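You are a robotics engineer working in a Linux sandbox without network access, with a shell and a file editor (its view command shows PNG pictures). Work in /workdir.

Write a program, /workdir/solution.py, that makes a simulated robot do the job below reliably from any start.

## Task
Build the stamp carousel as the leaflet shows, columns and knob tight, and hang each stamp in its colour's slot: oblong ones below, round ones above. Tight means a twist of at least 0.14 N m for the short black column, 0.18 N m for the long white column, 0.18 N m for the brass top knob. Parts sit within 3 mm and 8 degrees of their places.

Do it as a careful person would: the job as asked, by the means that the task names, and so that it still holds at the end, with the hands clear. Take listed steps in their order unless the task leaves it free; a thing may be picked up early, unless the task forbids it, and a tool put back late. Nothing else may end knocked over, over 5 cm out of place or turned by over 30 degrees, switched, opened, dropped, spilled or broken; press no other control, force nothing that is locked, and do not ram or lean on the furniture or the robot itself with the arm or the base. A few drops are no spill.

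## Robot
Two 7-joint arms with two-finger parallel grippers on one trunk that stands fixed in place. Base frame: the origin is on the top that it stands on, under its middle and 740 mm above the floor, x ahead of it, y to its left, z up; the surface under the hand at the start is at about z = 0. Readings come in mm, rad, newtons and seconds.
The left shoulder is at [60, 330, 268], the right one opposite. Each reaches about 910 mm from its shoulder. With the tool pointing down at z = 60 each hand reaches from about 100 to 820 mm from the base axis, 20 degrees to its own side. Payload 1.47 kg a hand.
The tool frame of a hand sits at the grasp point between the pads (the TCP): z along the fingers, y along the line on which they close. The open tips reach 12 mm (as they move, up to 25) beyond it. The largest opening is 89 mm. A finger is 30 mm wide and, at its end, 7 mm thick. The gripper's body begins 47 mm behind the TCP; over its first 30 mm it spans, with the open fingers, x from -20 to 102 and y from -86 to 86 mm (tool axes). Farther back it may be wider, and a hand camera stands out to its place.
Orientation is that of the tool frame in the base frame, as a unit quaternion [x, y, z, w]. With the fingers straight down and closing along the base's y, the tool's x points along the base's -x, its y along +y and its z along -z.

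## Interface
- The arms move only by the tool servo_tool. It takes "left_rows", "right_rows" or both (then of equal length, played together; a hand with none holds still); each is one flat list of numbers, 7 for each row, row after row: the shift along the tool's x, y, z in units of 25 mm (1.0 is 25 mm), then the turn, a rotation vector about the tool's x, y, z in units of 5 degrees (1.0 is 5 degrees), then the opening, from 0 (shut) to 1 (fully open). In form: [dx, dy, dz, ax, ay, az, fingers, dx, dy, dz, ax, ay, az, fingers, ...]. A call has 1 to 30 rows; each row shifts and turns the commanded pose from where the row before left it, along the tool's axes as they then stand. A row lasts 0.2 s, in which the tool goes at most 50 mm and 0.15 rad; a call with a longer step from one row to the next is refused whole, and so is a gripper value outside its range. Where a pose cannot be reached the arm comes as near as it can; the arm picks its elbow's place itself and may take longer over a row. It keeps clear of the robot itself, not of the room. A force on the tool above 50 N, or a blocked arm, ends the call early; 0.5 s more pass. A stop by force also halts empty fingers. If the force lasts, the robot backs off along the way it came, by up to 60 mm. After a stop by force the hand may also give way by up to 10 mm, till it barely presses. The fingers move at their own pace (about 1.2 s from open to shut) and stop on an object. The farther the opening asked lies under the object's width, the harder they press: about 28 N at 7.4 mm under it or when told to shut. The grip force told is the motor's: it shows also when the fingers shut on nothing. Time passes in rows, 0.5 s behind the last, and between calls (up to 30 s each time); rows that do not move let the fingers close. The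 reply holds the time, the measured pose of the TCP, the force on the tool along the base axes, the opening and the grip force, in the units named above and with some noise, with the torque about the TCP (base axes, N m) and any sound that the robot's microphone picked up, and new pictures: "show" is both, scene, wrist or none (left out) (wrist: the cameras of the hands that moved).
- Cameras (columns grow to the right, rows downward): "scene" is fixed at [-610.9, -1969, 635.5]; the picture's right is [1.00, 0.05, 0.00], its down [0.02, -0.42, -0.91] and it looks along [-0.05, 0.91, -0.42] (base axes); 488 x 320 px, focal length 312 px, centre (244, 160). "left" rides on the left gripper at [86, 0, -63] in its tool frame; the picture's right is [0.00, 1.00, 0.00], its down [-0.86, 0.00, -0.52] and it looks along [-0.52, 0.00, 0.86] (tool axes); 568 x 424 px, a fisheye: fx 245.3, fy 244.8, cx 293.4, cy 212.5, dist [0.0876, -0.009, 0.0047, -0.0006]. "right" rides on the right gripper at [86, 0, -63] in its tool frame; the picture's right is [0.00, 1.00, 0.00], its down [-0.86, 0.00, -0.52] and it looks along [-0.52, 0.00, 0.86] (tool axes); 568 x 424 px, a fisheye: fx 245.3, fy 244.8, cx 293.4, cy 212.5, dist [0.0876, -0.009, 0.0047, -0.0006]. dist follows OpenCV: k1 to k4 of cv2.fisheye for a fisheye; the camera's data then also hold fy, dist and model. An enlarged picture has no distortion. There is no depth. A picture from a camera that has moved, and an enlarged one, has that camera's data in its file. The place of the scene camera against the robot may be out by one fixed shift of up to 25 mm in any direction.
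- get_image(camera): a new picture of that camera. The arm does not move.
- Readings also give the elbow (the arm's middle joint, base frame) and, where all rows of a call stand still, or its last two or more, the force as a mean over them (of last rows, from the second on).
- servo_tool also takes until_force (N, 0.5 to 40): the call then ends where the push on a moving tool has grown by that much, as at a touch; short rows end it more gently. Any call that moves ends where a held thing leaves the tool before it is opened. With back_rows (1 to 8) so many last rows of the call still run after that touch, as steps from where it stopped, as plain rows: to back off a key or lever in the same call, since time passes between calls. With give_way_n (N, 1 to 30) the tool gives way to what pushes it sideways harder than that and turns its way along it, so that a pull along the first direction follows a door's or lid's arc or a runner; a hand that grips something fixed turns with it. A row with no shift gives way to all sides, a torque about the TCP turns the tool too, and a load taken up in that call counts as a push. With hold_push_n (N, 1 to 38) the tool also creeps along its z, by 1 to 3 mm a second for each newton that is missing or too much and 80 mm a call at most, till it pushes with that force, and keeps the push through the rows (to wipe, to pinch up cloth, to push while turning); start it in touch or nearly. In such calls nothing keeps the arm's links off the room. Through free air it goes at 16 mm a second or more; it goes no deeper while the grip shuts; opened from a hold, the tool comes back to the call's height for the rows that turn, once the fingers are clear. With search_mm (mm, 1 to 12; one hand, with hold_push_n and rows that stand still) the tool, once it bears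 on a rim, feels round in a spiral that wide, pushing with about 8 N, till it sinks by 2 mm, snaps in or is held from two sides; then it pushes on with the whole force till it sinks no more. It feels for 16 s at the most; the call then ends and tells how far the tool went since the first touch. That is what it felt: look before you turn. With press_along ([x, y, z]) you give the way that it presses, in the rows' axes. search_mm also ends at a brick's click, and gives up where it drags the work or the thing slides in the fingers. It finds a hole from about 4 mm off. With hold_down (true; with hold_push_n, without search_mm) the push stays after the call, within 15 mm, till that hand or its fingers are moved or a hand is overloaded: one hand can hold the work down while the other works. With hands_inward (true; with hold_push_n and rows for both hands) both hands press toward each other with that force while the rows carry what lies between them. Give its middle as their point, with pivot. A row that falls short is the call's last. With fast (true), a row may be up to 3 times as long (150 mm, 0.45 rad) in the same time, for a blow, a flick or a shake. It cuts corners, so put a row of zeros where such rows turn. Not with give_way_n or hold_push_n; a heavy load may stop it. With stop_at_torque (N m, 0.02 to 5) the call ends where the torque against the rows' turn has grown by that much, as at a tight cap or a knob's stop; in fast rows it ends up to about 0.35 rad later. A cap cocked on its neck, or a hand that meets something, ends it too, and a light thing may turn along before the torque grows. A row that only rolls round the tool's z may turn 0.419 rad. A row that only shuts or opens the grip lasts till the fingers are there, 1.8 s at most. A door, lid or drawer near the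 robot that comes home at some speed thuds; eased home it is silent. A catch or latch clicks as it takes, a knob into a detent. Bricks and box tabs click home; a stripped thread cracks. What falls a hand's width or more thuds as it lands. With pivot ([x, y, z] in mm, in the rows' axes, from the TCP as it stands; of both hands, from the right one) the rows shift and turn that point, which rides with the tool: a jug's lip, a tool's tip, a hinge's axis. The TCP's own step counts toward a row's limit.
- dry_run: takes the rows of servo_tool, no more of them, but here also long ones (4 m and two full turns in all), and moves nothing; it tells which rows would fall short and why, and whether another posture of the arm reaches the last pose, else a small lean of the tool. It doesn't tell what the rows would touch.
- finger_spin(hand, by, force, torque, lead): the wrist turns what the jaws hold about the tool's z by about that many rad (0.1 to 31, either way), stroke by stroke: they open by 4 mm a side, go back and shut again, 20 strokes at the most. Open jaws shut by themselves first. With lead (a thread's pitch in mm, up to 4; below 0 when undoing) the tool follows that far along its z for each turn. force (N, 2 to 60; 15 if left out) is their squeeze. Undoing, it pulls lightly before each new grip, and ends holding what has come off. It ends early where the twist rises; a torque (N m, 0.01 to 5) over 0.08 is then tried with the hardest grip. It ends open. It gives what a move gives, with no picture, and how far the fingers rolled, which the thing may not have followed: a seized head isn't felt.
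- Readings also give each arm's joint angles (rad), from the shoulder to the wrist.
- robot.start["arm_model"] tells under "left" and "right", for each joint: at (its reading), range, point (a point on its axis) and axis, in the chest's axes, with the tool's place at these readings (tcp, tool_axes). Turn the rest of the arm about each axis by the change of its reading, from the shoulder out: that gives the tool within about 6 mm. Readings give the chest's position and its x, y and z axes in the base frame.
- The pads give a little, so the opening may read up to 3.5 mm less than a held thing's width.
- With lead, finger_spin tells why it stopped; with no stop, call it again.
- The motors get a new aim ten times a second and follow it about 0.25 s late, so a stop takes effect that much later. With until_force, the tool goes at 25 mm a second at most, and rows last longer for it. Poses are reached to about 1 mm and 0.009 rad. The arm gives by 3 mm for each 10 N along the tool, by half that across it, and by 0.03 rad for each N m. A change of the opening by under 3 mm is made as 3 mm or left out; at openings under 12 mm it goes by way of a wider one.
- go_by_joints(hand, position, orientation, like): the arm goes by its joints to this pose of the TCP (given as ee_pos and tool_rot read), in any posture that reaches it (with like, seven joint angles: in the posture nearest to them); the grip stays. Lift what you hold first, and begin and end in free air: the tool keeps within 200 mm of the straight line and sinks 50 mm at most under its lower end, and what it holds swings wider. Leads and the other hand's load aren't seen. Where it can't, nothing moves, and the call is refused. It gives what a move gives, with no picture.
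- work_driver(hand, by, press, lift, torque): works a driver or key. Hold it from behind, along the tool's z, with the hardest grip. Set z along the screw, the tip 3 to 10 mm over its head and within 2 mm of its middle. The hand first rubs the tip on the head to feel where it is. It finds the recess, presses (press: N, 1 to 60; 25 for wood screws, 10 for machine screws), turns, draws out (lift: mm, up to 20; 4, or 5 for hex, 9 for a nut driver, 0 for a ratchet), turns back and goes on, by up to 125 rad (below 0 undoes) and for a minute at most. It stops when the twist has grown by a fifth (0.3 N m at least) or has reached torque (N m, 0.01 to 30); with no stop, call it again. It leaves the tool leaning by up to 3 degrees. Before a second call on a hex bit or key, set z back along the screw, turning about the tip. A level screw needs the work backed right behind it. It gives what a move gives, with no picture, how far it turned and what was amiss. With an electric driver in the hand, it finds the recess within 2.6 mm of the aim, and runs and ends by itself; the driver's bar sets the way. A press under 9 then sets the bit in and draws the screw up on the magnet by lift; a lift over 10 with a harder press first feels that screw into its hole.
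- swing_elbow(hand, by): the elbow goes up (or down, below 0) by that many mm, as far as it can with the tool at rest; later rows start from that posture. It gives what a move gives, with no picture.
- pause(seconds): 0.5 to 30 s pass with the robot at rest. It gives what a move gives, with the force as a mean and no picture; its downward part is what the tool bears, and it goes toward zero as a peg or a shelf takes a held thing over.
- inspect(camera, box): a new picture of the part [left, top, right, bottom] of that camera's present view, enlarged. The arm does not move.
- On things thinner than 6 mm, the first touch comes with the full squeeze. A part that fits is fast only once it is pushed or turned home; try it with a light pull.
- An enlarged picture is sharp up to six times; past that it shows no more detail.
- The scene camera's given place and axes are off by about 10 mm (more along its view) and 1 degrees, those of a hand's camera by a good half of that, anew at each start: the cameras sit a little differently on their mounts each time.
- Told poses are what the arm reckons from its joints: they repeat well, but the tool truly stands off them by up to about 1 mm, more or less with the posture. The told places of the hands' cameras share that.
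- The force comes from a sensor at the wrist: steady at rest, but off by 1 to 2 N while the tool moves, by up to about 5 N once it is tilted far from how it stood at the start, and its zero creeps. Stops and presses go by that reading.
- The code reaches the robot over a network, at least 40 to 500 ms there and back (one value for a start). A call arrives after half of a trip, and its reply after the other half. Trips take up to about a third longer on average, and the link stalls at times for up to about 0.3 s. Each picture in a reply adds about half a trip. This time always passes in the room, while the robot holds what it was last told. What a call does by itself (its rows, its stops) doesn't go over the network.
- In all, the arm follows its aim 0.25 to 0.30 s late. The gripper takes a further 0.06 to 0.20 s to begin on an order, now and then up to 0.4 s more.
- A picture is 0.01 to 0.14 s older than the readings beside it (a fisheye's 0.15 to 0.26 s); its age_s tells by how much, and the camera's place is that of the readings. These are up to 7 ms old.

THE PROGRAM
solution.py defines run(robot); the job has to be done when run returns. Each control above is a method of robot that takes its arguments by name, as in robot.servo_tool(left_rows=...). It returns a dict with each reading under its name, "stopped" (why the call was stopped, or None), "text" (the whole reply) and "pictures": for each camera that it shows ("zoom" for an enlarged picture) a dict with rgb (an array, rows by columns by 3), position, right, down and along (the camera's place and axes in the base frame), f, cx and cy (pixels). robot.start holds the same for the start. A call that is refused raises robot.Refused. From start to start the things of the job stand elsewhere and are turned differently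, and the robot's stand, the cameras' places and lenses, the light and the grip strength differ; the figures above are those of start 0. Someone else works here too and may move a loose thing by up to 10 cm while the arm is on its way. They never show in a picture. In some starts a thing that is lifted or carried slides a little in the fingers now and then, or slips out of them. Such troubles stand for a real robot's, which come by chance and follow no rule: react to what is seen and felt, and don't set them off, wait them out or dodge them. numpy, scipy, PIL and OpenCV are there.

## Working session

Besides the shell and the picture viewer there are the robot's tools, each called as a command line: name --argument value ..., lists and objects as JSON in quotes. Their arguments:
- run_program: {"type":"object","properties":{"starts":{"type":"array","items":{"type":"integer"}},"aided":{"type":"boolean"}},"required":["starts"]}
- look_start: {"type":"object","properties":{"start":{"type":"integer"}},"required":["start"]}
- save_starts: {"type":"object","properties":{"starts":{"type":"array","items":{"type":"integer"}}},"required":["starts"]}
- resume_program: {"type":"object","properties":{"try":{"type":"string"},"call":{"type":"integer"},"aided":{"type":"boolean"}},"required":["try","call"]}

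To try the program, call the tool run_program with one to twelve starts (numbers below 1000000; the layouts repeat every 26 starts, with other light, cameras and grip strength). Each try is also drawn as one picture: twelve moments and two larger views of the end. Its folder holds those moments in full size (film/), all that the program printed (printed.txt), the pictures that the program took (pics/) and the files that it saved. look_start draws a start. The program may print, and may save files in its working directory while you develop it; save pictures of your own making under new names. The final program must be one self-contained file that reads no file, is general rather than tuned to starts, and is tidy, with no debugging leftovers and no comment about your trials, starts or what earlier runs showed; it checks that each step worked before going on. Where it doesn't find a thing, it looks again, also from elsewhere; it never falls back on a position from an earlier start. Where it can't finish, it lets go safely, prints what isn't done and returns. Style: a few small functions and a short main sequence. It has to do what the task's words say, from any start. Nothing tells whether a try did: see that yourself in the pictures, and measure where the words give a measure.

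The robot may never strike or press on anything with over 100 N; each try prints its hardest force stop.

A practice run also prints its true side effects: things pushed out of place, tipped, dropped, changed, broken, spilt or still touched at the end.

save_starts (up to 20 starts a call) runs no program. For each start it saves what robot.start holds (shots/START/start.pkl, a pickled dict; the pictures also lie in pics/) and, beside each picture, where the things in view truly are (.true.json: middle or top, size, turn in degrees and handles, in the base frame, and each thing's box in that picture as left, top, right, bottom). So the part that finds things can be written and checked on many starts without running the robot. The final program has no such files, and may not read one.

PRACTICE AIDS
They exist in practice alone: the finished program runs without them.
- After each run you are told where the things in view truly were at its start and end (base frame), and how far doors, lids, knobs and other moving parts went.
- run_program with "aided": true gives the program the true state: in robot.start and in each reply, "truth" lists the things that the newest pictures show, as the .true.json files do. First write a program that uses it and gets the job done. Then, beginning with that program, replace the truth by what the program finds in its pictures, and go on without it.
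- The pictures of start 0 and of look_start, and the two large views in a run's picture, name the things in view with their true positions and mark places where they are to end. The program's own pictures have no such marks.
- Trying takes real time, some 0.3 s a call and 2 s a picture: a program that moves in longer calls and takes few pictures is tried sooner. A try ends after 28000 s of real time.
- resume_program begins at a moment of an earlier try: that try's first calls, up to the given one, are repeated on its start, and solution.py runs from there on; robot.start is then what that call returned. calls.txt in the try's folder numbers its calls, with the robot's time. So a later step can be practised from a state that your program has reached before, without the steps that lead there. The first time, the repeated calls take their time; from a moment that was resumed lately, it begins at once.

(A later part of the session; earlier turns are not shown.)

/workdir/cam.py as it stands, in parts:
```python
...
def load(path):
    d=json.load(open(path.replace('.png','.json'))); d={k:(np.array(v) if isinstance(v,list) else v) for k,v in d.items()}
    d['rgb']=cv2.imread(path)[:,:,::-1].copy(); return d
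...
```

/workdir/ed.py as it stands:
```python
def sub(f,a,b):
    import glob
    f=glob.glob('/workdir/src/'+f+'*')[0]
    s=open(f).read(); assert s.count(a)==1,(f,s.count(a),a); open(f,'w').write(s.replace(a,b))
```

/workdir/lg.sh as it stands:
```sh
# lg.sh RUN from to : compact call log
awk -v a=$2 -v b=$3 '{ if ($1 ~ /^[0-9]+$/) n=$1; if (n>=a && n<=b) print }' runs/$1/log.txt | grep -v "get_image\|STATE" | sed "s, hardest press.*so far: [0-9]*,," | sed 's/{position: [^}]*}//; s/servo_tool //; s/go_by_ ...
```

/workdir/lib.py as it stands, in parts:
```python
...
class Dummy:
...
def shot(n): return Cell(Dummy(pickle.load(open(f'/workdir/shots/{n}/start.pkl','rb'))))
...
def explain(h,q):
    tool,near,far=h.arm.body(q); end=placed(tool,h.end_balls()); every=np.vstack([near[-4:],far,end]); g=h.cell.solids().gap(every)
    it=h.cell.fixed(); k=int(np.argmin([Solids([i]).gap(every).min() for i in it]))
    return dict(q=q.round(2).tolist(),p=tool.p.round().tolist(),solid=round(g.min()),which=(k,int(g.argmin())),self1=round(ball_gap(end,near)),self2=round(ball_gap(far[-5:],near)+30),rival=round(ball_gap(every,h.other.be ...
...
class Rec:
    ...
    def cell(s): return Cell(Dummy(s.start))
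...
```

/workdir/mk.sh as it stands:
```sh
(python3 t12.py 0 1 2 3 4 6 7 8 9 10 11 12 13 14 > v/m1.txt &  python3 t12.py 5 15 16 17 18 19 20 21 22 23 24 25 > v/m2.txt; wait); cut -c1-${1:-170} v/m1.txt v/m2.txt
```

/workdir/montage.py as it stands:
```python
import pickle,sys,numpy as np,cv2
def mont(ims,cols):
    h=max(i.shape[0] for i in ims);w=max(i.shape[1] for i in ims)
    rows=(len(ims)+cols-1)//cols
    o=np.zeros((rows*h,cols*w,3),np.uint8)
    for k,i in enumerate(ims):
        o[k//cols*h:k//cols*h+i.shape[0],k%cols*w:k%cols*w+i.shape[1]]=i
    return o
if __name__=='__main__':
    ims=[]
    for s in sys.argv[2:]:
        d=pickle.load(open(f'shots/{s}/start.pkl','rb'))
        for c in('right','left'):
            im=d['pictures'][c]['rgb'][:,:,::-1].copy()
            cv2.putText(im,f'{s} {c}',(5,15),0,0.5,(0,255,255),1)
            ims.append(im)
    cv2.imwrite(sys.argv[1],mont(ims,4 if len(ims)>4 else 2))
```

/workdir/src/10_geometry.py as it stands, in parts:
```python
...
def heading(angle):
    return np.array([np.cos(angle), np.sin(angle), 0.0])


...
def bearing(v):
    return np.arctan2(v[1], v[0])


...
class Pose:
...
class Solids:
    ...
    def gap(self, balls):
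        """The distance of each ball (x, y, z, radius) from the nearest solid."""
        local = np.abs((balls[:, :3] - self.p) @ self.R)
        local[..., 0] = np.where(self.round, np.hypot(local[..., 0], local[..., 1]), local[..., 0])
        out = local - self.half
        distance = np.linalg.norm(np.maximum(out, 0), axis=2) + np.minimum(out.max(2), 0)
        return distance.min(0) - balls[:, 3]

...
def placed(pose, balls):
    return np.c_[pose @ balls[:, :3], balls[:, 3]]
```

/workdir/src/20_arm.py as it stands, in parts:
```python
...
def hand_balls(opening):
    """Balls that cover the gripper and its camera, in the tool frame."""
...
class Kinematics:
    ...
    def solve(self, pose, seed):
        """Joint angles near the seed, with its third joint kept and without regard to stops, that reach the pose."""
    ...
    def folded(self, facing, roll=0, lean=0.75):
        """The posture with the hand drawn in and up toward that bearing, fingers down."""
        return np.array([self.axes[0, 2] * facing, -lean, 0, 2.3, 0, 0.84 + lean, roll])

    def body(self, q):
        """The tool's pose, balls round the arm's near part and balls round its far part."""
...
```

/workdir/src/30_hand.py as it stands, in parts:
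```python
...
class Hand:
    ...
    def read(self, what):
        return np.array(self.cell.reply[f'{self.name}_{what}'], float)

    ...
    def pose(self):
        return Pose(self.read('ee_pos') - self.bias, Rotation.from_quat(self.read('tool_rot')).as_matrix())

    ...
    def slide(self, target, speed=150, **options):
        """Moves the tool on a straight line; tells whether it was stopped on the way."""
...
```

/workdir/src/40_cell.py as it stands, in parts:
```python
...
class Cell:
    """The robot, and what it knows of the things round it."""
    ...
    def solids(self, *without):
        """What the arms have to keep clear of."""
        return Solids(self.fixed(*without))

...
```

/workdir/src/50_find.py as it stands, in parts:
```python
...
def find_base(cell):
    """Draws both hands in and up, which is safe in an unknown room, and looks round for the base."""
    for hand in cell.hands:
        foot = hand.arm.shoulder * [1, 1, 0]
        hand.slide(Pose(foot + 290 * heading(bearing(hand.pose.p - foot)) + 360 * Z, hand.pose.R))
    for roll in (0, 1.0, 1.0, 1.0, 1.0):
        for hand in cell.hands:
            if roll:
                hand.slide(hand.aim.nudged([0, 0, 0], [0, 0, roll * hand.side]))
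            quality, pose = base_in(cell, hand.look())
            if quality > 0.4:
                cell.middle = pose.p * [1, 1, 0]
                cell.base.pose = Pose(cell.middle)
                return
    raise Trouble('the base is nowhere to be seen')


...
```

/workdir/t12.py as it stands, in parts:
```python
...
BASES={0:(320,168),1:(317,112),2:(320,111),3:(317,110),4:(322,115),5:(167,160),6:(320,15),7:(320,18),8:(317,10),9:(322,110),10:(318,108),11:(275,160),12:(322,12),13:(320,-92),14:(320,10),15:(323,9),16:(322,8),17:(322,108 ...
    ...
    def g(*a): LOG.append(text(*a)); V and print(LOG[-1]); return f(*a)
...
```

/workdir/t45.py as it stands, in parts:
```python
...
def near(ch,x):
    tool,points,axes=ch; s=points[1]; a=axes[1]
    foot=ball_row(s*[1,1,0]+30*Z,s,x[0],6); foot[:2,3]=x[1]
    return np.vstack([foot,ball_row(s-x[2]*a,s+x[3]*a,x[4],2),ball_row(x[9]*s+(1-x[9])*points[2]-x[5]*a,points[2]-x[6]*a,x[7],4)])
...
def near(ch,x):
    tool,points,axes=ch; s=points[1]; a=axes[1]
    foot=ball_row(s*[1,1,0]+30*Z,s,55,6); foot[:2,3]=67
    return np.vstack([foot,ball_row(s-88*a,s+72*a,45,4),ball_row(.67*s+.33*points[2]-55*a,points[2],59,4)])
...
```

```bash
cd /workdir && cat t12.py mock.py | head -200; cat lib.py | head -80
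```

```text
# planner mock over layouts:  t12.py [layouts...]   env SEED, V
from mock import *
import sys,lib
BASES={0:(320,168),1:(317,112),2:(320,111),3:(317,110),4:(322,115),5:(167,160),6:(320,15),7:(320,18),8:(317,10),9:(322,110),10:(318,108),11:(275,160),12:(322,12),13:(320,-92),14:(320,10),15:(323,9),16:(322,8),17:(322,108),18:(318,164),19:(322,70),20:(320,113),21:(272,160),22:(278,56),23:(322,113),24:(320,-95),25:(320,116)}
G=lib.__dict__; Hand.look=lambda s:None; V=os.environ.get('V'); SEED=int(os.environ.get('SEED',0))
for f in('review','check_target','check_hold','check_carousel','find_carousel'): G[f]=lambda *a:None
def fitted(cell,hand,tool):
    for s in way_in(hand.load)[1:]+[0]: hand.slide(tool+s)
    w=hand.width; hand.load.tight=True; hand.give_up_load(); hand.grip(w+10)
G['hang']=G['screw_on']=G['slip_on']=fitted
def foc(cell,views,t): t.seated=True; return True
G['find_on_carousel']=foc; G['missing']=lambda *a:False
def close_on(s,thing,pose,width,f=Hand.close_on):
    s.cell.robot.held[s.name]=width; f(s,thing,pose,width)
Hand.close_on=close_on
def servo(s,f=Mock.servo_tool,**k):
    r=f(s,**k)
    for h in('left','right'):
        if h+'_rows' in k and k[h+'_rows'][-1]==0: r[h+"_grip_width"]=s.held.get(h,32)
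    return r
Mock.servo_tool=servo
LOG=[]
def logged(name,text):
    f=G[name]
    def g(*a): LOG.append(text(*a)); V and print(LOG[-1]); return f(*a)
    G[name]=g
short=lambda t:''.join(w[:2] for w in t.name.split()[:2])
def desc(c,p):
    lean=np.degrees(np.arccos(min(1,-p.tool().axis[2]))); play=(p.opening-p.width)/2
    return f"{p.hand.name[0].upper()}{short(p.thing)}"+(f'/l{lean:.0f}' if lean>2 else '')+(f'/p{play:.0f}' if play<8 else '')
logged('take',desc); logged('set_down',lambda c,h:'DOWN'); logged('hand_over',lambda c,h,*a:'>')
G['print']=lambda *a,**k:(LOG.append('!'+a[0][14:50]) if a and str(a[0]).startswith('Try') else __builtins__.print(*a,**k))
def found(n):
    f=sorted(glob.glob(f'/workdir/found/{n}.pkl')); return pickle.load(open(f[0],'rb')) if f else {}
def setup(n):
    rng=np.random.default_rng(100*SEED+n); m=Mock(n); m.held={}; c=Cell(m); T=truth(n); F=found(n)
    for hand in c.hands:
        foot = hand.arm.shoulder * [1, 1, 0]
        hand.slide(Pose(foot + 290 * heading(bearing(hand.pose.p - foot)) + 360 * Z, hand.pose.R))
    c.middle=np.array([*BASES[n%26],0.]); c.base.pose=Pose(c.middle)
    for h in c.hands: choose_rest(c,h)
    for t in c.things[1:]:
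        if t.name in T and 'column' not in t.name and 'knob' not in t.name:
            t.pose=upright([*T[t.name]['centre'][:2],0],np.radians(T[t.name]['yaw']-(90 if 'oblong' in t.name else 0)))
        elif t.name in F: t.pose=Pose(*F[t.name])
    def scatter(t,draw):
        while True:
            t.pose=None; p=draw(); b=placed(p,t.kind.balls)
            if Solids(c.fixed()[1:]+[(c.base.pose,(100,50))]).gap(b).min()>22 and min(apart(p.p,h.arm.shoulder) for h in c.hands)>105 and p.p[0]>c.middle[0]-300: t.pose=p; return
    for t in c.lost(): scatter(t,lambda:upright(c.middle+[rng.uniform(-230,220),rng.uniform(-50,330) if 'stamp' not in t.name else rng.uniform(-400,0),0],rng.uniform(0,7))@t.kind.rests[0])
    if SEED>=10:
        for k in rng.choice(np.arange(1,20),3,replace=False):
            t=c.things[k]; p0=t.pose.p*[1,1,0]; scatter(t,lambda:upright(p0+[*rng.uniform(-70,70,2),0],rng.uniform(0,7))@t.kind.rests[rng.integers(len(t.kind.rests))])
    return m,c
if __name__=='__main__':
  for n in map(int,sys.argv[1:] or range(26)):
    m,c=setup(n); LOG.clear(); t0=time.time()
    attempt(c,make_room); c.shaken=False; build(c); attempt(c,leave)
    o=[x for k,x in enumerate(LOG) if '/' in x or x[0]=='!' or x=='DOWN' or LOG[k+1:k+2]==['DOWN']]
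    o=[x for k,x in enumerate(o) if x not in o[max(0,k-2):k] or x=='DOWN'][:14]
    print(n,'OK' if all(t.seated for t in c.things) else 'FAIL '+next(t.name for t in c.things if not t.seated),getattr(m,'short',''),m.moves,round(m.r['t']),'%.0fs'%(time.time()-t0),' '.join(o),flush=True)
from lib import *
class Mock:
    """kinematics only"""
    class Refused(Exception): pass
    def __init__(s,n):
        s.start=pickle.load(open(f'/workdir/shots/{n}/start.pkl','rb')); s.r=dict(s.start); s.moves=0
        s.arm={h:Kinematics(s.start['arm_model'][h],np.array(s.start['chest position'])) for h in('left','right')}
    def pose(s,h): return Pose(s.r[h+'_ee_pos'],Rotation.from_quat(s.r[h+'_tool_rot']).as_matrix())
    def put(s,h,pose,q):
        s.r=dict(s.r); s.r.update({h+'_ee_pos':pose.p,h+'_tool_rot':Rotation.from_matrix(pose.R).as_quat(),h+'_joint angles':q,'stopped':None,'text':''})
    def go_by_joints(s,hand,position,orientation,like):
        s.r['t']+=1.3+np.abs(np.array(like)-s.r[hand+'_joint angles']).max()*.9; s.moves+=1
        s.put(hand,Pose(position,Rotation.from_quat(orientation).as_matrix()),np.array(like)); return s.r
    def pause(s,seconds): s.r['t']+=seconds; return s.r
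    def servo_tool(s,**k):
        for h in('left','right'):
            if h+'_rows' in k:
                p=s.pose(h); q=np.array(s.r[h+'_joint angles'])
                for row in np.reshape(k[h+'_rows'],(-1,7)):
                    p=p.nudged(row[:3]*25,np.radians(row[3:6]*5)); q2=s.arm[h].solve(p,q); s.r['t']+=.2
                    for d in (.15,-.15,.3,-.3):
                        if q2 is None: q2=s.arm[h].solve(p,q+[-d,0,d,0,0,0,0])
                    if q2 is None: s.short=getattr(s,'short',0)+1; os.environ.get('V') and print('mock: row out of reach',h,p.p,q.round(2))
                    else: q=q2
                s.put(h,p,q); s.r[h+'_grip_width']=row[6]*88.8; s.r['t']+=.7
        return s.r
import glob,pickle,json,time,os
exec(''.join(open(f).read() for f in sorted(glob.glob('/workdir/src/*.py'))))
np.set_printoptions(precision=1, suppress=True, linewidth=200)
from montage import mont
class Dummy:
    class Refused(Exception): pass
    def __init__(s,start): s.start=start
def shot(n): return Cell(Dummy(pickle.load(open(f'/workdir/shots/{n}/start.pkl','rb'))))
def draw(view,things,scale=2):
    im=cv2.resize(view.rgb[:,:,::-1],None,fx=scale,fy=scale,interpolation=cv2.INTER_CUBIC)
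    for t,pose in things:
        for part in t.kind.parts+t.kind.marks+t.kind.notches+t.kind.labels:
            _,px,_=view.outline(pose@part.corners)
            for u in px[view.framed(px)]: cv2.circle(im,tuple(np.rint((u+.5)*scale-.5).astype(int).tolist()),1,(255,0,255),-1)
    return im
PAL=dict(table=(150,140,110),steel=None,wood=(140,80,30),red=(255,0,0),orange=(255,140,0),yellow=(255,255,0),green=(0,170,0),teal=(0,220,220),blue=(0,0,255),purple=(170,0,220),grey=(120,150,190),white=(255,255,255),black=(0,0,0))
def labelmap(view):
    im=np.full(view.rgb.shape,90,np.uint8)
    for k,c in PAL.items():
        if c: im[view.bits&BITS[k]>0]=c[::-1]
    im[(view.bits&BITS['white']>0)&(view.bits&BITS['grey']>0)]=(240,210,190)
    return im
def explain(h,q):
    tool,near,far=h.arm.body(q); end=placed(tool,h.end_balls()); every=np.vstack([near[-4:],far,end]); g=h.cell.solids().gap(every)
    it=h.cell.fixed(); k=int(np.argmin([Solids([i]).gap(every).min() for i in it]))
    return dict(q=q.round(2).tolist(),p=tool.p.round().tolist(),solid=round(g.min()),which=(k,int(g.argmin())),self1=round(ball_gap(end,near)),self2=round(ball_gap(far[-5:],near)+30),rival=round(ball_gap(every,h.other.berth())))
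_route=Hand.route
def route_dbg(s,goal):
    try: return _route(s,goal)
    except Trouble:
        os.environ.get('V') and print('ROUTE FAIL',s.name,explain(s,s.q),explain(s,goal),sep='\n  '); raise
Hand.route=route_dbg
class Rec:
    def __init__(s,run):
        s.dir=sorted(glob.glob(f'/workdir/runs/{run}'))[-1]; s.rec=pickle.load(open(s.dir+'/rec.pkl','rb'))
        s.files=sorted([f for f in glob.glob(s.dir+'/pics/*.png') if '/000_' not in f],key=lambda f:int(os.path.basename(f).split('_')[0]))
        s.files=s.files[len(s.files)-sum(len(r['pictures']) for _,_,r in s.rec[1:] if not isinstance(r,str)):]
        s.start=s.rec[0][2]; s.shots=[]; reply=s.start; k=0; n=0
        for name,args,r in s.rec[1:]:
            if isinstance(r,str): continue
            n+=1
            if 'left_ee_pos' in r: reply=r
            for cam,p in r['pictures'].items():
                s.shots.append((cam,reply,p,s.files[k],n)); k+=1
        s.last=reply
    def cell(s): return Cell(Dummy(s.start))
    def view(s,c,k):
        cam,reply,p,f,n=s.shots[k]; c.reply=reply
        v=View(c.hands[cam=='right'],dict(p,rgb=cv2.imread(f)[:,:,::-1].copy())); v.k=k; return v
def truth(n):
    out={}
    for h in('left','right'):
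        for t in json.load(open(f'/workdir/shots/{n%26}/pics/000_{h}.true.json'))['things']: out[t['name'].replace('slotted ','')]=t
    return out
def report(c,n,finds=None):
    T=truth(n); o=[]
    for t in c.things[1:]:
        s=f'{t.name:20s}'
        if t.pose is None: s+=' LOST'
        else:
            s+=f' {t.pose.p.round()} ax{t.pose.axis.round(1)}'
            if t.name in T:
                tr=T[t.name]; s+=f" err{(t.pose.p[:2]-tr['centre'][:2])}"
                if 'oblong' in t.name: s+=' dyaw %.0f lab %.1f'%(np.degrees(wrap(t.pose.yaw-np.radians(tr['yaw']-90))),t.label)
                if 'disc' in t.name: s+=' dyaw %.1f'%np.degrees(wrap(t.pose.yaw-np.radians(tr['yaw'])))
        if finds: s+=' | '+' '.join('%.2f%s'%(r,'*' if p is t.pose else '' if p.axis[2]>.9 else 'L') for r,th,p in sorted(finds,key=lambda f:-f[0]) if th is t)
        o.append(s)
    return '\n'.join(o)
def crop(view,things,centre,half=60,scale=5,labels=False):
    u,v=np.rint(view.project(np.array(centre,float))).astype(int); k=int(half)
    im=draw(view,things,scale); pad=k*scale
    im=cv2.copyMakeBorder(im,pad,pad,pad,pad,0); u=int(np.clip(u,0,567)); v=int(np.clip(v,0,423))
    out=im[v*scale:(v+2*k)*scale,u*scale:(u+2*k)*scale]
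    if labels:
        lm=cv2.copyMakeBorder(cv2.resize(labelmap(view),None,fx=scale,fy=scale,interpolation=0),pad,pad,pad,pad,0)
        out=np.hstack([out,lm[v*scale:(v+2*k)*scale,u*scale:(u+2*k)*scale]])
    return out
def prepare(run,mid=None):
    r=Rec(run); c=r.cell()
    if mid is None:
```

```bash
cd /workdir && cat > t47.py <<'E'
from t12 import *
def sol(h,pose,q):
    for d in (0,.15,-.15,.3,-.3,.5,-.5):
        q2=h.arm.solve(pose,q+[-d,0,d,0,0,0,0])
        if q2 is not None: return q2
for lo,rad,z in((-9,290,360),(-.2,330,360),(0,290,360),(0,330,360),(0,360,380),(.2,330,360)):
  o=[];bad=0
  for n in sorted(int(d) for d in os.listdir('shots')):
    c=shot(n); c.middle=np.array([*BASES[n%26],0.]); S=c.solids()
    for h in c.hands:
        foot=h.arm.shoulder*[1,1,0]; b=bearing(h.pose.p-foot)
        if h.side>0: b=max(b,lo)
        goal=foot+rad*heading(b)+z*Z; q=h.q; g=[]
        for s in np.linspace(0,1,8):
            q2=sol(h,Pose(h.pose.p+s*(goal-h.pose.p),h.pose.R),q)
            if q2 is None: bad+=1; continue
            q=q2; tool,near,far=h.arm.body(q); g.append(S.gap(np.vstack([near[-4:],far,placed(tool,hand_balls(88))])).min())
        o.append((round(min(g[1:])),round(g[0]),n,h.name[0]))
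  print(lo,rad,bad,sorted(o)[:9])
for n in (13,24,39,34,8,65,76):
    c=shot(n); print(n,[(h.pose.p.round().tolist(),h.q.round(2).tolist(),h.read('elbow').round().tolist()) for h in c.hands])
E
python3 t47.py; sh lg.sh 034_start39 0 6; sh lg.sh 033_start34 0 4
```

```text
-9 290 0 [(-29, 57, 48, 'r'), (-28, 103, 117, 'l'), (-25, 123, 128, 'l'), (-15, 74, 29, 'r'), (-15, 122, 91, 'l'), (-10, -16, 12, 'r'), (-8, 46, 23, 'r'), (-3, 118, 102, 'l'), (-1, 91, 39, 'l')]
-0.2 330 0 [(-16, 83, 22, 'r'), (-12, -16, 12, 'r'), (-12, 74, 29, 'r'), (1, 2, 161, 'r'), (2, 2, 5, 'r'), (3, -7, 57, 'r'), (3, 1, 83, 'r'), (3, 3, 109, 'r'), (3, 4, 135, 'r')]
0 290 0 [(-29, 57, 48, 'r'), (-15, 74, 29, 'r'), (-10, -16, 12, 'r'), (-8, 46, 23, 'r'), (0, 17, 14, 'r'), (1, 2, 161, 'r'), (2, 2, 5, 'r'), (3, -7, 57, 'r'), (3, 1, 83, 'r')]
0 330 0 [(-16, 83, 22, 'r'), (-12, -16, 12, 'r'), (-12, 74, 29, 'r'), (1, 2, 161, 'r'), (2, 2, 5, 'r'), (3, -7, 57, 'r'), (3, 1, 83, 'r'), (3, 3, 109, 'r'), (3, 4, 135, 'r')]
0 360 0 [(-13, -16, 12, 'r'), (-3, 74, 29, 'r'), (-1, 90, 4, 'r'), (1, 2, 161, 'r'), (2, 2, 5, 'r'), (2, 94, 20, 'r'), (3, -7, 57, 'r'), (3, 1, 83, 'r'), (3, 3, 109, 'r')]
0.2 330 0 [(-16, 83, 22, 'r'), (-12, -16, 12, 'r'), (-12, 74, 29, 'r'), (1, 2, 161, 'r'), (2, 2, 5, 'r'), (3, -7, 57, 'r'), (3, 1, 83, 'r'), (3, 3, 109, 'r'), (3, 4, 135, 'r')]
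13 [([498.0, -9.0, 321.0], [0.37, 0.28, 0.35, 1.44, -0.1, 1.44, -2.42], [173.0, 267.0, 536.0]), ([68.0, -730.0, 276.0], [-1.47, -0.26, -0.07, 2.17, -0.02, 1.23, 1.61], [54.0, -306.0, 565.0])]
24 [([462.0, 4.0, 276.0], [0.42, 0.14, 0.28, 1.74, -0.04, 1.27, -2.43], [137.0, 280.0, 551.0]), ([106.0, -728.0, 314.0], [-1.43, -0.27, -0.02, 2.07, -0.0, 1.33, 1.69], [55.0, -303.0, 564.0])]
39 [([507.0, -30.0, 245.0], [0.52, 0.35, 0.19, 1.55, -0.07, 1.25, -2.42], [184.0, 247.0, 526.0]), ([68.0, -730.0, 303.0], [-1.52, -0.26, -0.02, 2.1, -0.01, 1.31, 1.6], [57.0, -304.0, 565.0])]
34 [([389.0, 48.0, 328.0], [0.57, -0.16, 0.13, 1.92, 0.02, 1.38, -2.45], [61.0, 321.0, 566.0]), ([400.0, -296.0, 294.0], [1.1, -0.7, -0.75, 2.27, -0.46, 1.44, -2.59], [20.0, -489.0, 516.0])]
8 [([389.0, 42.0, 296.0], [0.57, -0.14, 0.14, 2.0, 0.02, 1.28, -2.44], [64.0, 318.0, 565.0]), ([373.0, -275.0, 321.0], [1.24, -0.82, -0.71, 2.25, -0.5, 1.58, -2.43], [32.0, -519.0, 496.0])]
65 [([462.0, -20.0, 251.0], [0.43, 0.21, 0.31, 1.73, -0.07, 1.22, -2.38], [152.0, 270.0, 544.0]), ([69.0, -730.0, 348.0], [-1.53, -0.26, -0.02, 1.97, -0.0, 1.43, 1.6], [58.0, -305.0, 565.0])]
76 [([498.0, 7.0, 274.0], [0.32, 0.24, 0.35, 1.62, -0.09, 1.29, -2.45], [166.0, 275.0, 541.0]), ([106.0, -728.0, 259.0], [-1.44, -0.25, -0.02, 2.21, -0.0, 1.18, 1.69], [56.0, -309.0, 565.0])]
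1 3.9 L {n:11,d:[220.5,178.6,-115.0],o:89} p[290.8,142.4,358.3] F[-0.3,-0.1,0.0] w88.7 the left forearm leant on something, up to 35 N stopped in row 11 (left hand):the a
2 5.5 R {n:5,d:[2.2,110.3,-57.3],o:89} p[66.3,-619.3,360.6] F[0.1,-0.1,0.6] w88.7
5 9.5 go R  p[198.9,-545.4,356.3] F[-0.2,0.3,0.3] w88.7 dq0.04 j[-0.96,-0.75,-0.02,2.3,-0.02,1.59,0.02]
6 11.6 go L  p[384.6,173.3,299.5] F[0.5,-0.3,0.1] w88.7 dq0.01 j[0.44,-0.4,0.01,2.23,0.0,1.32,-1.57]
1 1.9 L {n:5,d:[108.9,93.5,-32.0],o:89} p[279.2,141.0,360.0] F[-0.2,0.1,0.1] w88.8
2 3.5 R {n:3,d:[51.2,-5.0,-65.9],o:89} p[348.2,-301.4,360.0] F[-0.1,0.3,-0.1] w88.8
```

```bash
cd /workdir && cat > t48.py <<'E'
from t12 import *
def sol(h,pose,q):
    for d in (0,.15,-.15,.3,-.3,.5,-.5):
        q2=h.arm.solve(pose,q+[-d,0,d,0,0,0,0])
        if q2 is not None: return q2
for n in (48,29,12,23,14,5):
    c=shot(n); c.middle=np.array([*BASES[n%26],0.]); S=c.solids(); h=c.hands[1]
    foot=h.arm.shoulder*[1,1,0]; b=bearing(h.pose.p-foot); goal=foot+290*heading(b)+360*Z; q=h.q
    print(n,h.pose.p,h.read('elbow'),goal)
    for s in (0,.5,1):
        q=sol(h,Pose(h.pose.p+s*(goal-h.pose.p),h.pose.R),q); print('   ',explain(h,q))
E
python3 t48.py; grep -l "leant" runs/*/log.txt | head -20; for r in $(ls runs | grep "start3$\|start2$\|start1$"); do head -2 runs/$r/log.txt | cut -c1-150; done
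```

```text
48 [ 382.4 -261.6  347.6] [  45.9 -506.1  508. ] [ 343.6 -269.8  360. ]
    {'q': [1.3, -0.76, -0.71, 2.14, -0.47, 1.62, -2.42], 'p': [382.0, -262.0, 348.0], 'solid': 57, 'which': (3, 8), 'self1': 165, 'self2': 274, 'rival': 185}
    {'q': [1.43, -0.91, -0.71, 2.15, -0.55, 1.74, -2.29], 'p': [363.0, -266.0, 354.0], 'solid': 30, 'which': (3, 8), 'self1': 150, 'self2': 270, 'rival': 190}
    {'q': [1.14, -0.82, -0.56, 2.2, -0.41, 1.67, -2.44], 'p': [344.0, -270.0, 360.0], 'solid': 79, 'which': (3, 9), 'self1': 155, 'self2': 273, 'rival': 197}
29 [ 426.9 -180.   254.3] [  86.8 -434.   544.9] [ 328.5 -220.2  360. ]
    {'q': [1.43, -0.46, -0.9, 2.22, -0.37, 1.23, -2.43], 'p': [427.0, -180.0, 254.0], 'solid': 74, 'which': (3, 8), 'self1': 190, 'self2': 253, 'rival': 203}
    {'q': [1.42, -0.71, -0.75, 2.23, -0.46, 1.48, -2.29], 'p': [378.0, -200.0, 307.0], 'solid': 55, 'which': (3, 9), 'self1': 162, 'self2': 256, 'rival': 229}
    {'q': [1.42, -0.87, -0.6, 2.19, -0.45, 1.71, -2.2], 'p': [328.0, -220.0, 360.0], 'solid': 53, 'which': (3, 9), 'self1': 155, 'self2': 271, 'rival': 271}
12 [ 226.7 -694.   310.1] [  75.  -294.8  562.9] [ 180.8 -593.5  360. ]
    {'q': [-1.52, -0.28, 0.33, 2.08, 0.09, 1.33, 1.92], 'p': [227.0, -694.0, 310.0], 'solid': -16, 'which': (3, 59), 'self1': 268, 'self2': 319, 'rival': 248}
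    {'q': [-1.56, -0.48, 0.33, 2.17, 0.15, 1.44, 1.85], 'p': [204.0, -644.0, 335.0], 'solid': 6, 'which': (3, 13), 'self1': 222, 'self2': 311, 'rival': 209}
    {'q': [-1.64, -0.68, 0.33, 2.21, 0.2, 1.58, 1.76], 'p': [181.0, -593.0, 360.0], 'solid': 30, 'which': (3, 37), 'self1': 180, 'self2': 303, 'rival': 176}
23 [ 397.9 -236.9  309.7] [  57.1 -491.   518.1] [ 339.6 -252.9  360. ]
    {'q': [1.32, -0.69, -0.77, 2.2, -0.46, 1.48, -2.42], 'p': [398.0, -237.0, 310.0], 'solid': 46, 'which': (3, 9), 'self1': 163, 'self2': 260, 'rival': 167}
    {'q': [1.57, -0.96, -0.77, 2.18, -0.62, 1.72, -2.19], 'p': [369.0, -245.0, 335.0], 'solid': 6, 'which': (3, 9), 'self1': 143, 'self2': 260, 'rival': 190}
    {'q': [1.36, -0.9, -0.62, 2.18, -0.48, 1.73, -2.28], 'p': [340.0, -253.0, 360.0], 'solid': 47, 'which': (3, 10), 'self1': 149, 'self2': 270, 'rival': 212}
14 [ 594.4 -286.2  237.5] [ 206.9 -465.   489. ] [ 349.  -306.3  360. ]
    {'q': [-1.01, 0.7, 1.44, 1.7, -0.7, 1.39, -2.59], 'p': [594.0, -286.0, 238.0], 'solid': 17, 'which': (4, 21), 'self1': 323, 'self2': 323, 'rival': 322}
    {'q': [-1.04, -0.42, 0.94, 2.06, 0.35, 1.35, 2.92], 'p': [472.0, -296.0, 299.0], 'solid': 105, 'which': (5, 6), 'self1': 216, 'self2': 323, 'rival': 295}
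    {'q': [-1.07, -0.93, 0.64, 2.18, 0.51, 1.75, 2.6], 'p': [349.0, -306.0, 360.0], 'solid': 21, 'which': (5, 6), 'self1': 149, 'self2': 289, 'rival': 255}
5 [389.7 -34.2 277.1] [  73.  -314.9  565. ] [ 275.9 -136.3  360. ]
    {'q': [0.66, -0.11, 0.07, 2.03, 0.01, 1.23, -2.42], 'p': [390.0, -34.0, 277.0], 'solid': 2, 'which': (3, 0), 'self1': 312, 'self2': 319, 'rival': 269}
    {'q': [0.64, -0.38, 0.07, 2.16, 0.03, 1.37, -2.43], 'p': [333.0, -85.0, 319.0], 'solid': 5, 'which': (3, 0), 'self1': 252, 'self2': 306, 'rival': 278}
    {'q': [0.62, -0.63, 0.07, 2.22, 0.04, 1.55, -2.46], 'p': [276.0, -136.0, 360.0], 'solid': 16, 'which': (3, 0), 'self1': 205, 'self2': 297, 'rival': 303}
runs/032_start34/log.txt
runs/034_start39/log.txt
1 3.8 go_by_joints R {position: [330.0,-200.0,380.0]} p[329.9,-199.8,380.3] F[0.1,0.1,0.0] T[-0.01,0.0,0.0] w88.8 g0.0 dq0.01 j[0.44,-0.58,0.01,2.13,0
2 5.2 servo_tool L {n: 1,d: [0.0,0.0,0.0],o: 45} p[395.1,241.6,333.4] F[0.0,0.1,0.0] T[0.0,0.0,0.0] w45.6 g0.1
1 16.6 servo_tool L {n: 1,d: [0.0,0.0,0.0],o: 45} p[417.2,308.8,125.6] F[-0.2,0.1,-0.4] T[-0.02,-0.04,0.0] w45.3 g0.1
2 17.7 servo_tool L {n: 2,d: [39.4,32.5,9.3],o: 45,w: [-0.0,-0.0,13.0]} p[379.4,343.7,117.0] F[-0.4,-0.1,-0.2] T[0.01,-0.07,0.01] w45.3 g0.1
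1 48.6 servo_tool R {n: 2,d: [0.2,-1.5,45.4],o: 0} p[316.1,111.7,105.2] F[-0.1,0.0,-0.3] T[0.0,-0.02,0.0] w26.1 g27.6
2  get_image R  pic1
1 176.7 finger_spin R {by: 12,force: 15,torque: 0.07,lead: 1.25} p[318.6,112.3,86.9] F[0.1,-0.1,0.1] T[0.01,0.02,0.01] w38.7 g0.0 j[1.28,0.34,-0.26,2.
2  get_image R  pic1
1 191.4 servo_tool R {n: 1,d: [0.0,0.0,0.0],o: 0} p[318.7,112.3,86.8] F[1.0,1.0,0.0] T[-0.04,-0.03,0.01] w26.1 g27.6
2 192.6 servo_tool R {n: 3,d: [0.0,0.0,0.0],o: 0,w: [0.0,0.0,2.0]} p[318.7,112.3,86.8] F[1.0,0.5,0.2] T[-0.06,0.03,0.25] w26.1 g28.6
1 191.4 servo_tool R {n: 4,d: [-1.6,-0.0,-100.0],o: 39} p[318.2,112.8,187.3] F[-0.1,0.2,0.1] T[-0.04,-0.02,0.0] w38.7 g0.1
2 194.4 go_by_joints R {position: [330.0,-300.0,380.0]} p[329.4,-300.8,379.9] F[0.1,0.0,0.2] T[-0.01,0.02,0.01] w38.7 g0.1 dq0.01 j[0.11,-0.68,-0.0,2.
1 213.4 servo_tool L {n: 1,d: [0.0,0.0,0.0],o: 50} p[318.4,112.3,115.9] F[-0.2,0.0,-0.4] T[0.0,-0.02,0.0] w49.5 g0.1
2 214.6 servo_tool L {n: 3,d: [0.4,0.0,-80.0],o: 50} p[318.3,112.5,195.8] F[0.2,-0.2,-0.2] T[0.04,0.03,0.0] w49.5 g0.0
1 213.4 servo_tool L {n: 1,d: [0.0,0.0,0.0],o: 50} p[318.3,112.6,115.9] F[-0.2,-0.1,-0.2] T[0.01,-0.03,0.0] w49.5 g0.0
2 214.6 servo_tool L {n: 3,d: [0.4,0.0,-80.0],o: 50} p[318.3,112.7,195.8] F[0.1,-0.1,-0.3] T[0.02,0.02,0.0] w49.5 g0.1
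1 281.9 servo_tool R {n: 1,d: [0.0,0.0,0.0],o: 42} p[317.2,115.8,204.6] F[0.2,-0.1,-0.1] T[0.01,0.04,0.01] w41.7 g0.1
2 284.0 go_by_joints R {position: [370.0,-65.0,228.0]} p[370.4,-65.7,228.0] F[0.3,-0.1,-0.1] T[0.01,0.05,0.01] w41.7 g0.2 dq0.09 j[0.8,-0.2,-0.09,2.25
1 299.1 servo_tool R {until_force: 3,n: 3,d: [-6.0,0.0,-0.0],o: 0} p[391.4,113.7,130.2] F[1.2,-0.2,-0.4] T[-0.01,0.02,0.01] w21.9 g27.6 stopped in row
2 299.9 servo_tool R {n: 1,d: [1.0,-0.0,0.0],o: 0} p[392.1,114.4,129.9] F[0.3,0.0,-0.4] T[0.0,0.04,0.01] w21.9 g27.6
1 1.2 servo_tool L {n: 3,d: [54.5,14.4,-26.6],o: 89} p[339.8,255.9,360.1] F[0.1,0.0,0.0] T[0.01,0.02,0.0] w88.8
2 3.4 servo_tool R {n: 7,d: [161.9,-77.4,-80.0],o: 89} p[321.9,-205.9,359.4] F[0.1,0.0,0.0] T[0.0,0.01,0.0] w88.8head: cannot open 'runs/003_start1/log.txt' for reading: No such file or directory
head: cannot open 'runs/004_start1/log.txt' for reading: No such file or directory
head: cannot open 'runs/005_start1/log.txt' for reading: No such file or directory
head: cannot open 'runs/006_start1/log.txt' for reading: No such file or directory
```

```bash
cd /workdir && cat > t48.py <<'E'
from t12 import *
for d in sorted(glob.glob('runs/03[0-4]*')):
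    try: rec=pickle.load(open(d+'/rec.pkl','rb'))
    except Exception: continue
    if rec[0][2]['t']>0: continue
    n=int(d.split('start')[1]); c=Cell(Dummy(rec[0][2])); c.middle=np.array([*BASES[n%26],0.]); o=[]
    for k in (0,2):
        c.reply=rec[k][2]; h=c.hands[1]; e=explain(h,h.q); o.append((e['q'][:4],e['solid'],e['which']))
    print(d,*o)
def sol(h,pose,q):
    for d in (0,.15,-.15,.3,-.3,.5,-.5):
        q2=h.arm.solve(pose,q+[-d,0,d,0,0,0,0])
        if q2 is not None: return q2
for lean in (.75,.6):
  o=[]
  for n in sorted(int(d) for d in os.listdir('shots')):
    c=shot(n); c.middle=np.array([*BASES[n%26],0.]); S=c.solids()
    for h in c.hands:
        foot=h.arm.shoulder*[1,1,0]; b=bearing(h.pose.p-foot)
        if h.side>0: b=max(b,0)
        q1=h.arm.folded(b,h.q[6],lean); g=[]; zs=[]
        for q in np.linspace(h.q,q1,12):
            tool,near,far=h.arm.body(q); g.append(S.gap(np.vstack([near[-4:],far,placed(tool,hand_balls(88))])).min()); zs.append(tool.p[2])
        o.append((round(min(g[1:])),round(g[0]),n,h.name[0],round(min(zs))))
  print(lean,sorted(o)[:16], min(x[-1] for x in o))
E
python3 t48.py
```

```text
runs/032_start34 ([1.1, -0.7, -0.75, 2.27], 123, (3, 9)) ([1.04, -0.82, -0.56, 2.2], 139, (3, 10))
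runs/033_start31 ([0.53, 0.17, 0.19, 1.67], 5, (3, 0)) ([0.53, -0.64, 0.12, 2.22], 24, (3, 0))
runs/033_start34 ([1.1, -0.7, -0.75, 2.27], 123, (3, 9)) ([1.04, -0.82, -0.56, 2.2], 139, (3, 10))
runs/033_start35 ([0.36, 0.09, 0.29, 1.87], 132, (4, 36)) ([0.38, -0.65, 0.18, 2.22], 200, (3, 0))
runs/034_start26 ([0.21, 0.44, 0.46, 1.47], 47, (4, 39)) ([0.14, -0.67, 0.28, 2.22], 139, (3, 12))
runs/034_start31 ([0.53, 0.17, 0.19, 1.67], 5, (3, 0)) ([0.53, -0.64, 0.12, 2.22], 24, (3, 0))
runs/034_start36 ([0.44, 0.13, 0.25, 1.65], 143, (3, 4)) ([0.45, -0.65, 0.15, 2.22], 191, (3, 0))
runs/034_start37 ([0.32, 0.35, 0.38, 1.43], 53, (4, 39)) ([0.28, -0.66, 0.22, 2.22], 150, (3, 0))
runs/034_start39 ([-1.52, -0.26, -0.02, 2.1], 119, (3, 13)) ([-1.51, -0.63, -0.03, 2.22], 99, (5, 3))
runs/034_start47 ([0.97, -0.19, -0.46, 2.06], 76, (3, 4)) ([0.91, -0.67, -0.29, 2.22], 71, (3, 10))
0.75 [(-12, -16, 12, 'r', 310), (1, 2, 161, 'r', 282), (2, 2, 5, 'r', 277), (2, 5, 31, 'r', 288), (3, -7, 57, 'r', 249), (3, 1, 83, 'r', 272), (3, 3, 109, 'r', 307), (3, 4, 135, 'r', 325), (11, 103, 117, 'l', 298), (13, 123, 128, 'l', 244), (17, 118, 102, 'l', 318), (17, 122, 91, 'l', 308), (20, 96, 24, 'l', 275), (20, 106, 50, 'l', 270), (21, 91, 39, 'l', 245), (23, 99, 76, 'l', 275)] 152
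0.6 [(-13, -16, 12, 'r', 310), (1, 2, 5, 'r', 277), (1, 2, 161, 'r', 282), (2, 1, 83, 'r', 272), (2, 5, 31, 'r', 288), (3, -7, 57, 'r', 249), (3, 3, 109, 'r', 307), (3, 4, 135, 'r', 325), (17, 103, 117, 'l', 298), (18, 123, 128, 'l', 244), (21, 118, 102, 'l', 318), (22, 122, 91, 'l', 308), (23, -9, 47, 'l', 243), (23, 96, 24, 'l', 275), (23, 106, 50, 'l', 270), (25, 17, 14, 'r', 198)] 135
```

```bash
cd /workdir && python3 - <<'E'
from ed import sub
sub('50','''    for hand in cell.hands:
        foot = hand.arm.shoulder * [1, 1, 0]
        hand.slide(Pose(foot + 290 * heading(bearing(hand.pose.p - foot)) + 360 * Z, hand.pose.R))
''','''    for hand in cell.hands:
        foot = hand.arm.shoulder * [1, 1, 0]
        facing = bearing(hand.pose.p - foot)
        if hand.side > 0:
            facing = max(facing, 0)  # keeps the elbow off the left wall
        hand.slide(Pose(foot + 290 * heading(facing) + 360 * Z, hand.pose.R))
''')
E
sed -i 's/hand.slide(Pose(foot + 290 \* heading(bearing(hand.pose.p - foot)) + 360 \* Z, hand.pose.R))/b=bearing(hand.pose.p - foot); hand.slide(Pose(foot + 290 * heading(max(b,0) if hand.side>0 else b) + 360 * Z, hand.pose.R))/' t12.py
sh mk.sh 200
```

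```text
0 OK  102 494 26s Lgrob DOWN Lladi/l15/p6 Lbrkn/l36/p6 DOWN Rgrro/l15/p6 Lyero/l36/p6 DOWN
1 OK  95 496 47s Lshbl/p6 Lorob DOWN Rrero DOWN Rpuob/l27/p6 DOWN Lbrkn/l27/p6 DOWN Rgrro/l15/p6 Lblro/l15/p6 Rblro/l15/p6
2 OK  93 484 24s Lblob DOWN Lblro DOWN Llowh/l11 Rwhro/l27/p6 Rblro/l27/p6
3 OK  83 459 21s Lshbl/l36/p4 Ryero DOWN Lladi/l15/p6 Llowh DOWN
4 OK  95 511 24s Lshbl/l36/p6 DOWN Lyeob DOWN Lblro DOWN Lblob DOWN Rreob DOWN Lladi/p6 Rgrob/l36/p6
6 OK  80 411 10s Rblro/l27/p6
7 OK  84 446 18s Lladi/l15/p6 Rlowh/l11/p6 Rblob/l15/p6 Lbrkn/l15/p6 DOWN Rwhro/l15/p6 Rblro/l27/p6
8 OK  91 439 17s Lladi/l15/p6 Ryeob/p6 Rblob/l27/p6 Rrero/l27/p6 Rblro/l27/p6
9 OK  88 450 29s Lshbl/l11 Lgrro DOWN Lladi/l15/p6 Rlowh/l11/p6 Lyero/p6 !there is no free way for the left ar Lblro/p6
10 OK  90 458 19s Lshbl/l22/p4 Lteob DOWN Lgrob DOWN Lorob DOWN
11 OK 1 97 524 35s Lorob DOWN Rblob/p6 DOWN Lyeob DOWN Lladi/l15/p6 Llowh/l19/p6 Lblob/l36/p6 Lbrkn/l15/p6 DOWN Rwhro/l27/p6 !there is no free way for the left ar
12 OK  77 429 13s Rblob DOWN Lladi/l15/p6 Lpuob/p6 Rwhro/l15/p6
13 OK  94 435 26s Rreob/l15/p6 Rteob/l27/p6 Rgrro/l15/p6
14 OK  81 456 15s Lgrob DOWN Ryeob DOWN Lladi/l15/p6 Rreob/l27/p6
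5 FAIL red oblong stamp  44 273 142s !there is no free way for the right a DOWN Lshbl/p6 Lpuob/l15/p6 DOWN Lrero DOWN Lladi/l15/p6 Llowh/l19/p6 DOWN Rreob/l36/p6 DOWN !there is no free way for the rig
15 OK  75 422 16s Ryero DOWN Lladi/l15/p6 Llowh/l19/p6 Rpuob/l27/p6 Rwhro/l27/p6 Rblro/l27/p6
16 OK  82 439 17s Rblro DOWN Lladi/l15/p6 Llowh/l11 Rorob/l27/p6 Rgrob/l15/p6 Rwhro/l15/p6
17 OK  87 460 56s Rshbl/l11 Lteob DOWN Lwhro DOWN Ryeob/p6 Rblob/l27/p6 !there is no free way for the right a Rblob/l36/p6 Lblob/l27/p6 Lbrkn/l27/p6 DOWN Rblro/l27/p6
18 OK  94 466 23s Lshbl/l15/p6 Lorob DOWN Lpuob DOWN Llowh/l27/p6 DOWN Ryero/l15/p6
19 OK  95 487 20s Lblob DOWN Rblob DOWN Ryeob/l15/p6 Lbrkn/l27/p6 DOWN Lgrro/p6
20 OK  81 447 25s Rshbl/l11 Rblro DOWN Llowh/l11 Ryeob/l27/p6 DOWN Rgrob/l15/p6
21 OK  90 484 29s Lblob DOWN Lladi/l15/p6 Llowh/l11/p6 DOWN Llowh/l11 Rorob/l27/p6 Rgrob/l27/p6 DOWN Lblob/l27/p6 Rpuob/l15/p6
22 OK  84 427 12s Lladi/l15/p6 Ryeob/l15/p6 Rpuob/l15/p6
23 OK  91 470 60s Llowh/l19/p6 DOWN Lladi/l15/p6 Lgrob/p6 !there is no free way for the left ar Rgrob/l36/p6 Lbrkn/p6 Rwhro/l27/p6
24 OK  99 469 15s Rshbl/l11 Rrero DOWN Lladi/l15/p6 Rblob/l15/p6 Rwhro/l15/p6
25 OK  92 459 23s Lshbl/l19/p6 Rgrob DOWN Rblro DOWN Rreob/l27/p6 Lorob/l27/p6 Lbrkn/p6
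```

```bash
cd /workdir && V=1 timeout 400 python3 t12.py 5 2>&1 | cut -c1-230 | head -70
```

```text
ROUTE FAIL
  right
  {'q': [0.62, -0.63, 0.07, 2.22, 0.04, 1.55, -2.46], 'p': [276.0, -136.0, 360.0], 'solid': 16, 'which': (3, 0), 'self1': 205, 'self2': 298, 'rival': 257}
  {'q': [1.36, 0.26, 0.0, 2.08, -0.0, 0.8, 0.0], 'p': [167.0, 160.0, 110.0], 'solid': 55, 'which': (3, 0), 'self1': 384, 'self2': 313, 'rival': 12}
Lshbl
>
ROUTE FAIL
  right
  {'q': [-0.01, -0.51, 0.5, 2.71, 1.29, 0.96, -0.37], 'p': [330.0, -50.0, 200.0], 'solid': 40, 'which': (4, 60), 'self1': 198, 'self2': 148, 'rival': 266}
  {'q': [1.36, 0.21, 0.0, 2.05, -0.0, 0.88, 0.26], 'p': [167.0, 160.0, 137.0], 'solid': 41, 'which': (11, 64), 'self1': 381, 'self2': 316, 'rival': 11}
ROUTE FAIL
  right
  {'q': [-0.17, -0.64, 0.5, 2.7, 1.21, 1.17, -0.35], 'p': [330.0, -78.0, 229.0], 'solid': 63, 'which': (4, 60), 'self1': 177, 'self2': 151, 'rival': 239}
  {'q': [0.88, 0.24, 0.5, 2.05, -0.15, 0.88, 0.37], 'p': [167.0, 160.0, 137.0], 'solid': 26, 'which': (3, 0), 'self1': 367, 'self2': 326, 'rival': 11}
ROUTE FAIL
  right
  {'q': [-0.36, -0.75, 0.5, 2.67, 1.16, 1.38, -0.36], 'p': [330.0, -107.0, 257.0], 'solid': 86, 'which': (5, 6), 'self1': 161, 'self2': 162, 'rival': 205}
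  {'q': [1.83, 0.24, -0.5, 2.05, 0.15, 0.88, 0.94], 'p': [167.0, 160.0, 137.0], 'solid': 41, 'which': (11, 64), 'self1': 352, 'self2': 296, 'rival': 11}
ROUTE FAIL
  right
  {'q': [-0.55, -0.82, 0.5, 2.61, 1.11, 1.58, -0.4], 'p': [330.0, -135.0, 285.0], 'solid': 49, 'which': (5, 6), 'self1': 152, 'self2': 179, 'rival': 169}
  {'q': [2.29, 0.37, -1.0, 2.04, 0.39, 0.93, 0.77], 'p': [167.0, 160.0, 137.0], 'solid': 39, 'which': (5, 9), 'self1': 331, 'self2': 276, 'rival': 3}
ROUTE FAIL
  right
  {'q': [-0.75, -0.86, 0.5, 2.53, 1.08, 1.78, -0.45], 'p': [330.0, -163.0, 314.0], 'solid': 24, 'which': (5, 6), 'self1': 149, 'self2': 201, 'rival': 143}
  {'q': [0.88, 0.24, 0.5, 2.05, -0.15, 0.88, -0.94], 'p': [167.0, 160.0, 137.0], 'solid': 26, 'which': (3, 0), 'self1': 373, 'self2': 326, 'rival': 6}
ROUTE FAIL
  right
  {'q': [-0.94, -0.87, 0.5, 2.44, 1.04, 1.95, -0.52], 'p': [330.0, -191.0, 342.0], 'solid': 18, 'which': (3, 14), 'self1': 154, 'self2': 227, 'rival': 135}
  {'q': [0.43, 0.37, 1.0, 2.04, -0.39, 0.93, -0.77], 'p': [167.0, 160.0, 137.0], 'solid': 8, 'which': (3, 0), 'self1': 346, 'self2': 316, 'rival': 6}
DOWN
Lshbl/p6
Lpuob/l15/p6
DOWN
Lrero
DOWN
Lladi/l15/p6
Llowh/l19/p6
DOWN
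Rlowh
>
Rreob/l36/p6
DOWN
ROUTE FAIL
  right
  {'q': [0.17, -0.64, 0.0, 2.85, 0.16, 1.54, 0.22], 'p': [164.0, -273.0, 149.0], 'solid': 47, 'which': (3, 12), 'self1': 22, 'self2': 141, 'rival': 308}
  {'q': [0.83, 0.02, -0.5, 2.26, 0.01, 1.48, -0.01], 'p': [331.0, -235.0, 149.0], 'solid': 10, 'which': (3, 0), 'self1': 185, 'self2': 264, 'rival': 274}
DOWN
ROUTE FAIL
  right
  {'q': [0.14, -0.6, 0.0, 2.72, 0.14, 1.62, 0.21], 'p': [187.0, -275.0, 182.0], 'solid': 45, 'which': (3, 12), 'self1': 49, 'self2': 168, 'rival': 302}
  {'q': [1.33, 0.04, -1.0, 2.26, 0.02, 1.48, -0.03], 'p': [331.0, -235.0, 149.0], 'solid': 31, 'which': (3, 4), 'self1': 172, 'self2': 244, 'rival': 268}
DOWN
ROUTE FAIL
  right
  {'q': [0.12, -0.55, 0.0, 2.59, 0.13, 1.7, 0.2], 'p': [210.0, -278.0, 214.0], 'solid': 43, 'which': (3, 12), 'self1': 71, 'self2': 199, 'rival': 297}
  {'q': [1.06, -0.06, 0.0, 2.4, -0.65, 1.13, -0.83], 'p': [333.0, -79.0, 149.0], 'solid': 12, 'which': (3, 0), 'self1': 256, 'self2': 258, 'rival': 154}
DOWN
ROUTE FAIL
  right
  {'q': [0.1, -0.49, 0.0, 2.45, 0.12, 1.78, 0.2], 'p': [234.0, -280.0, 247.0], 'solid': 41, 'which': (3, 12), 'self1': 92, 'self2': 232, 'rival': 295}
  {'q': [1.57, -0.06, -0.5, 2.4, -0.67, 1.15, -0.81], 'p': [333.0, -79.0, 149.0], 'solid': 35, 'which': (3, 1), 'self1': 227, 'self2': 231, 'rival': 154}
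DOWN
Rreob
ROUTE FAIL
  right
  {'q': [-0.33, -0.43, 1.0, 2.49, 0.45, 0.94, -2.71], 'p': [342.0, -90.0, 154.0], 'solid': 48, 'which': (45, 71), 'self1': 182, 'self2': 201, 'rival': 229}
  {'q': [1.29, -0.15, 0.0, 2.42, -0.0, 0.88, 2.86], 'p': [168.0, 51.0, 160.0], 'solid': 11, 'which': (14, 65), 'self1': 236, 'self2': 261, 'rival': 98}
ROUTE FAIL
  right
```

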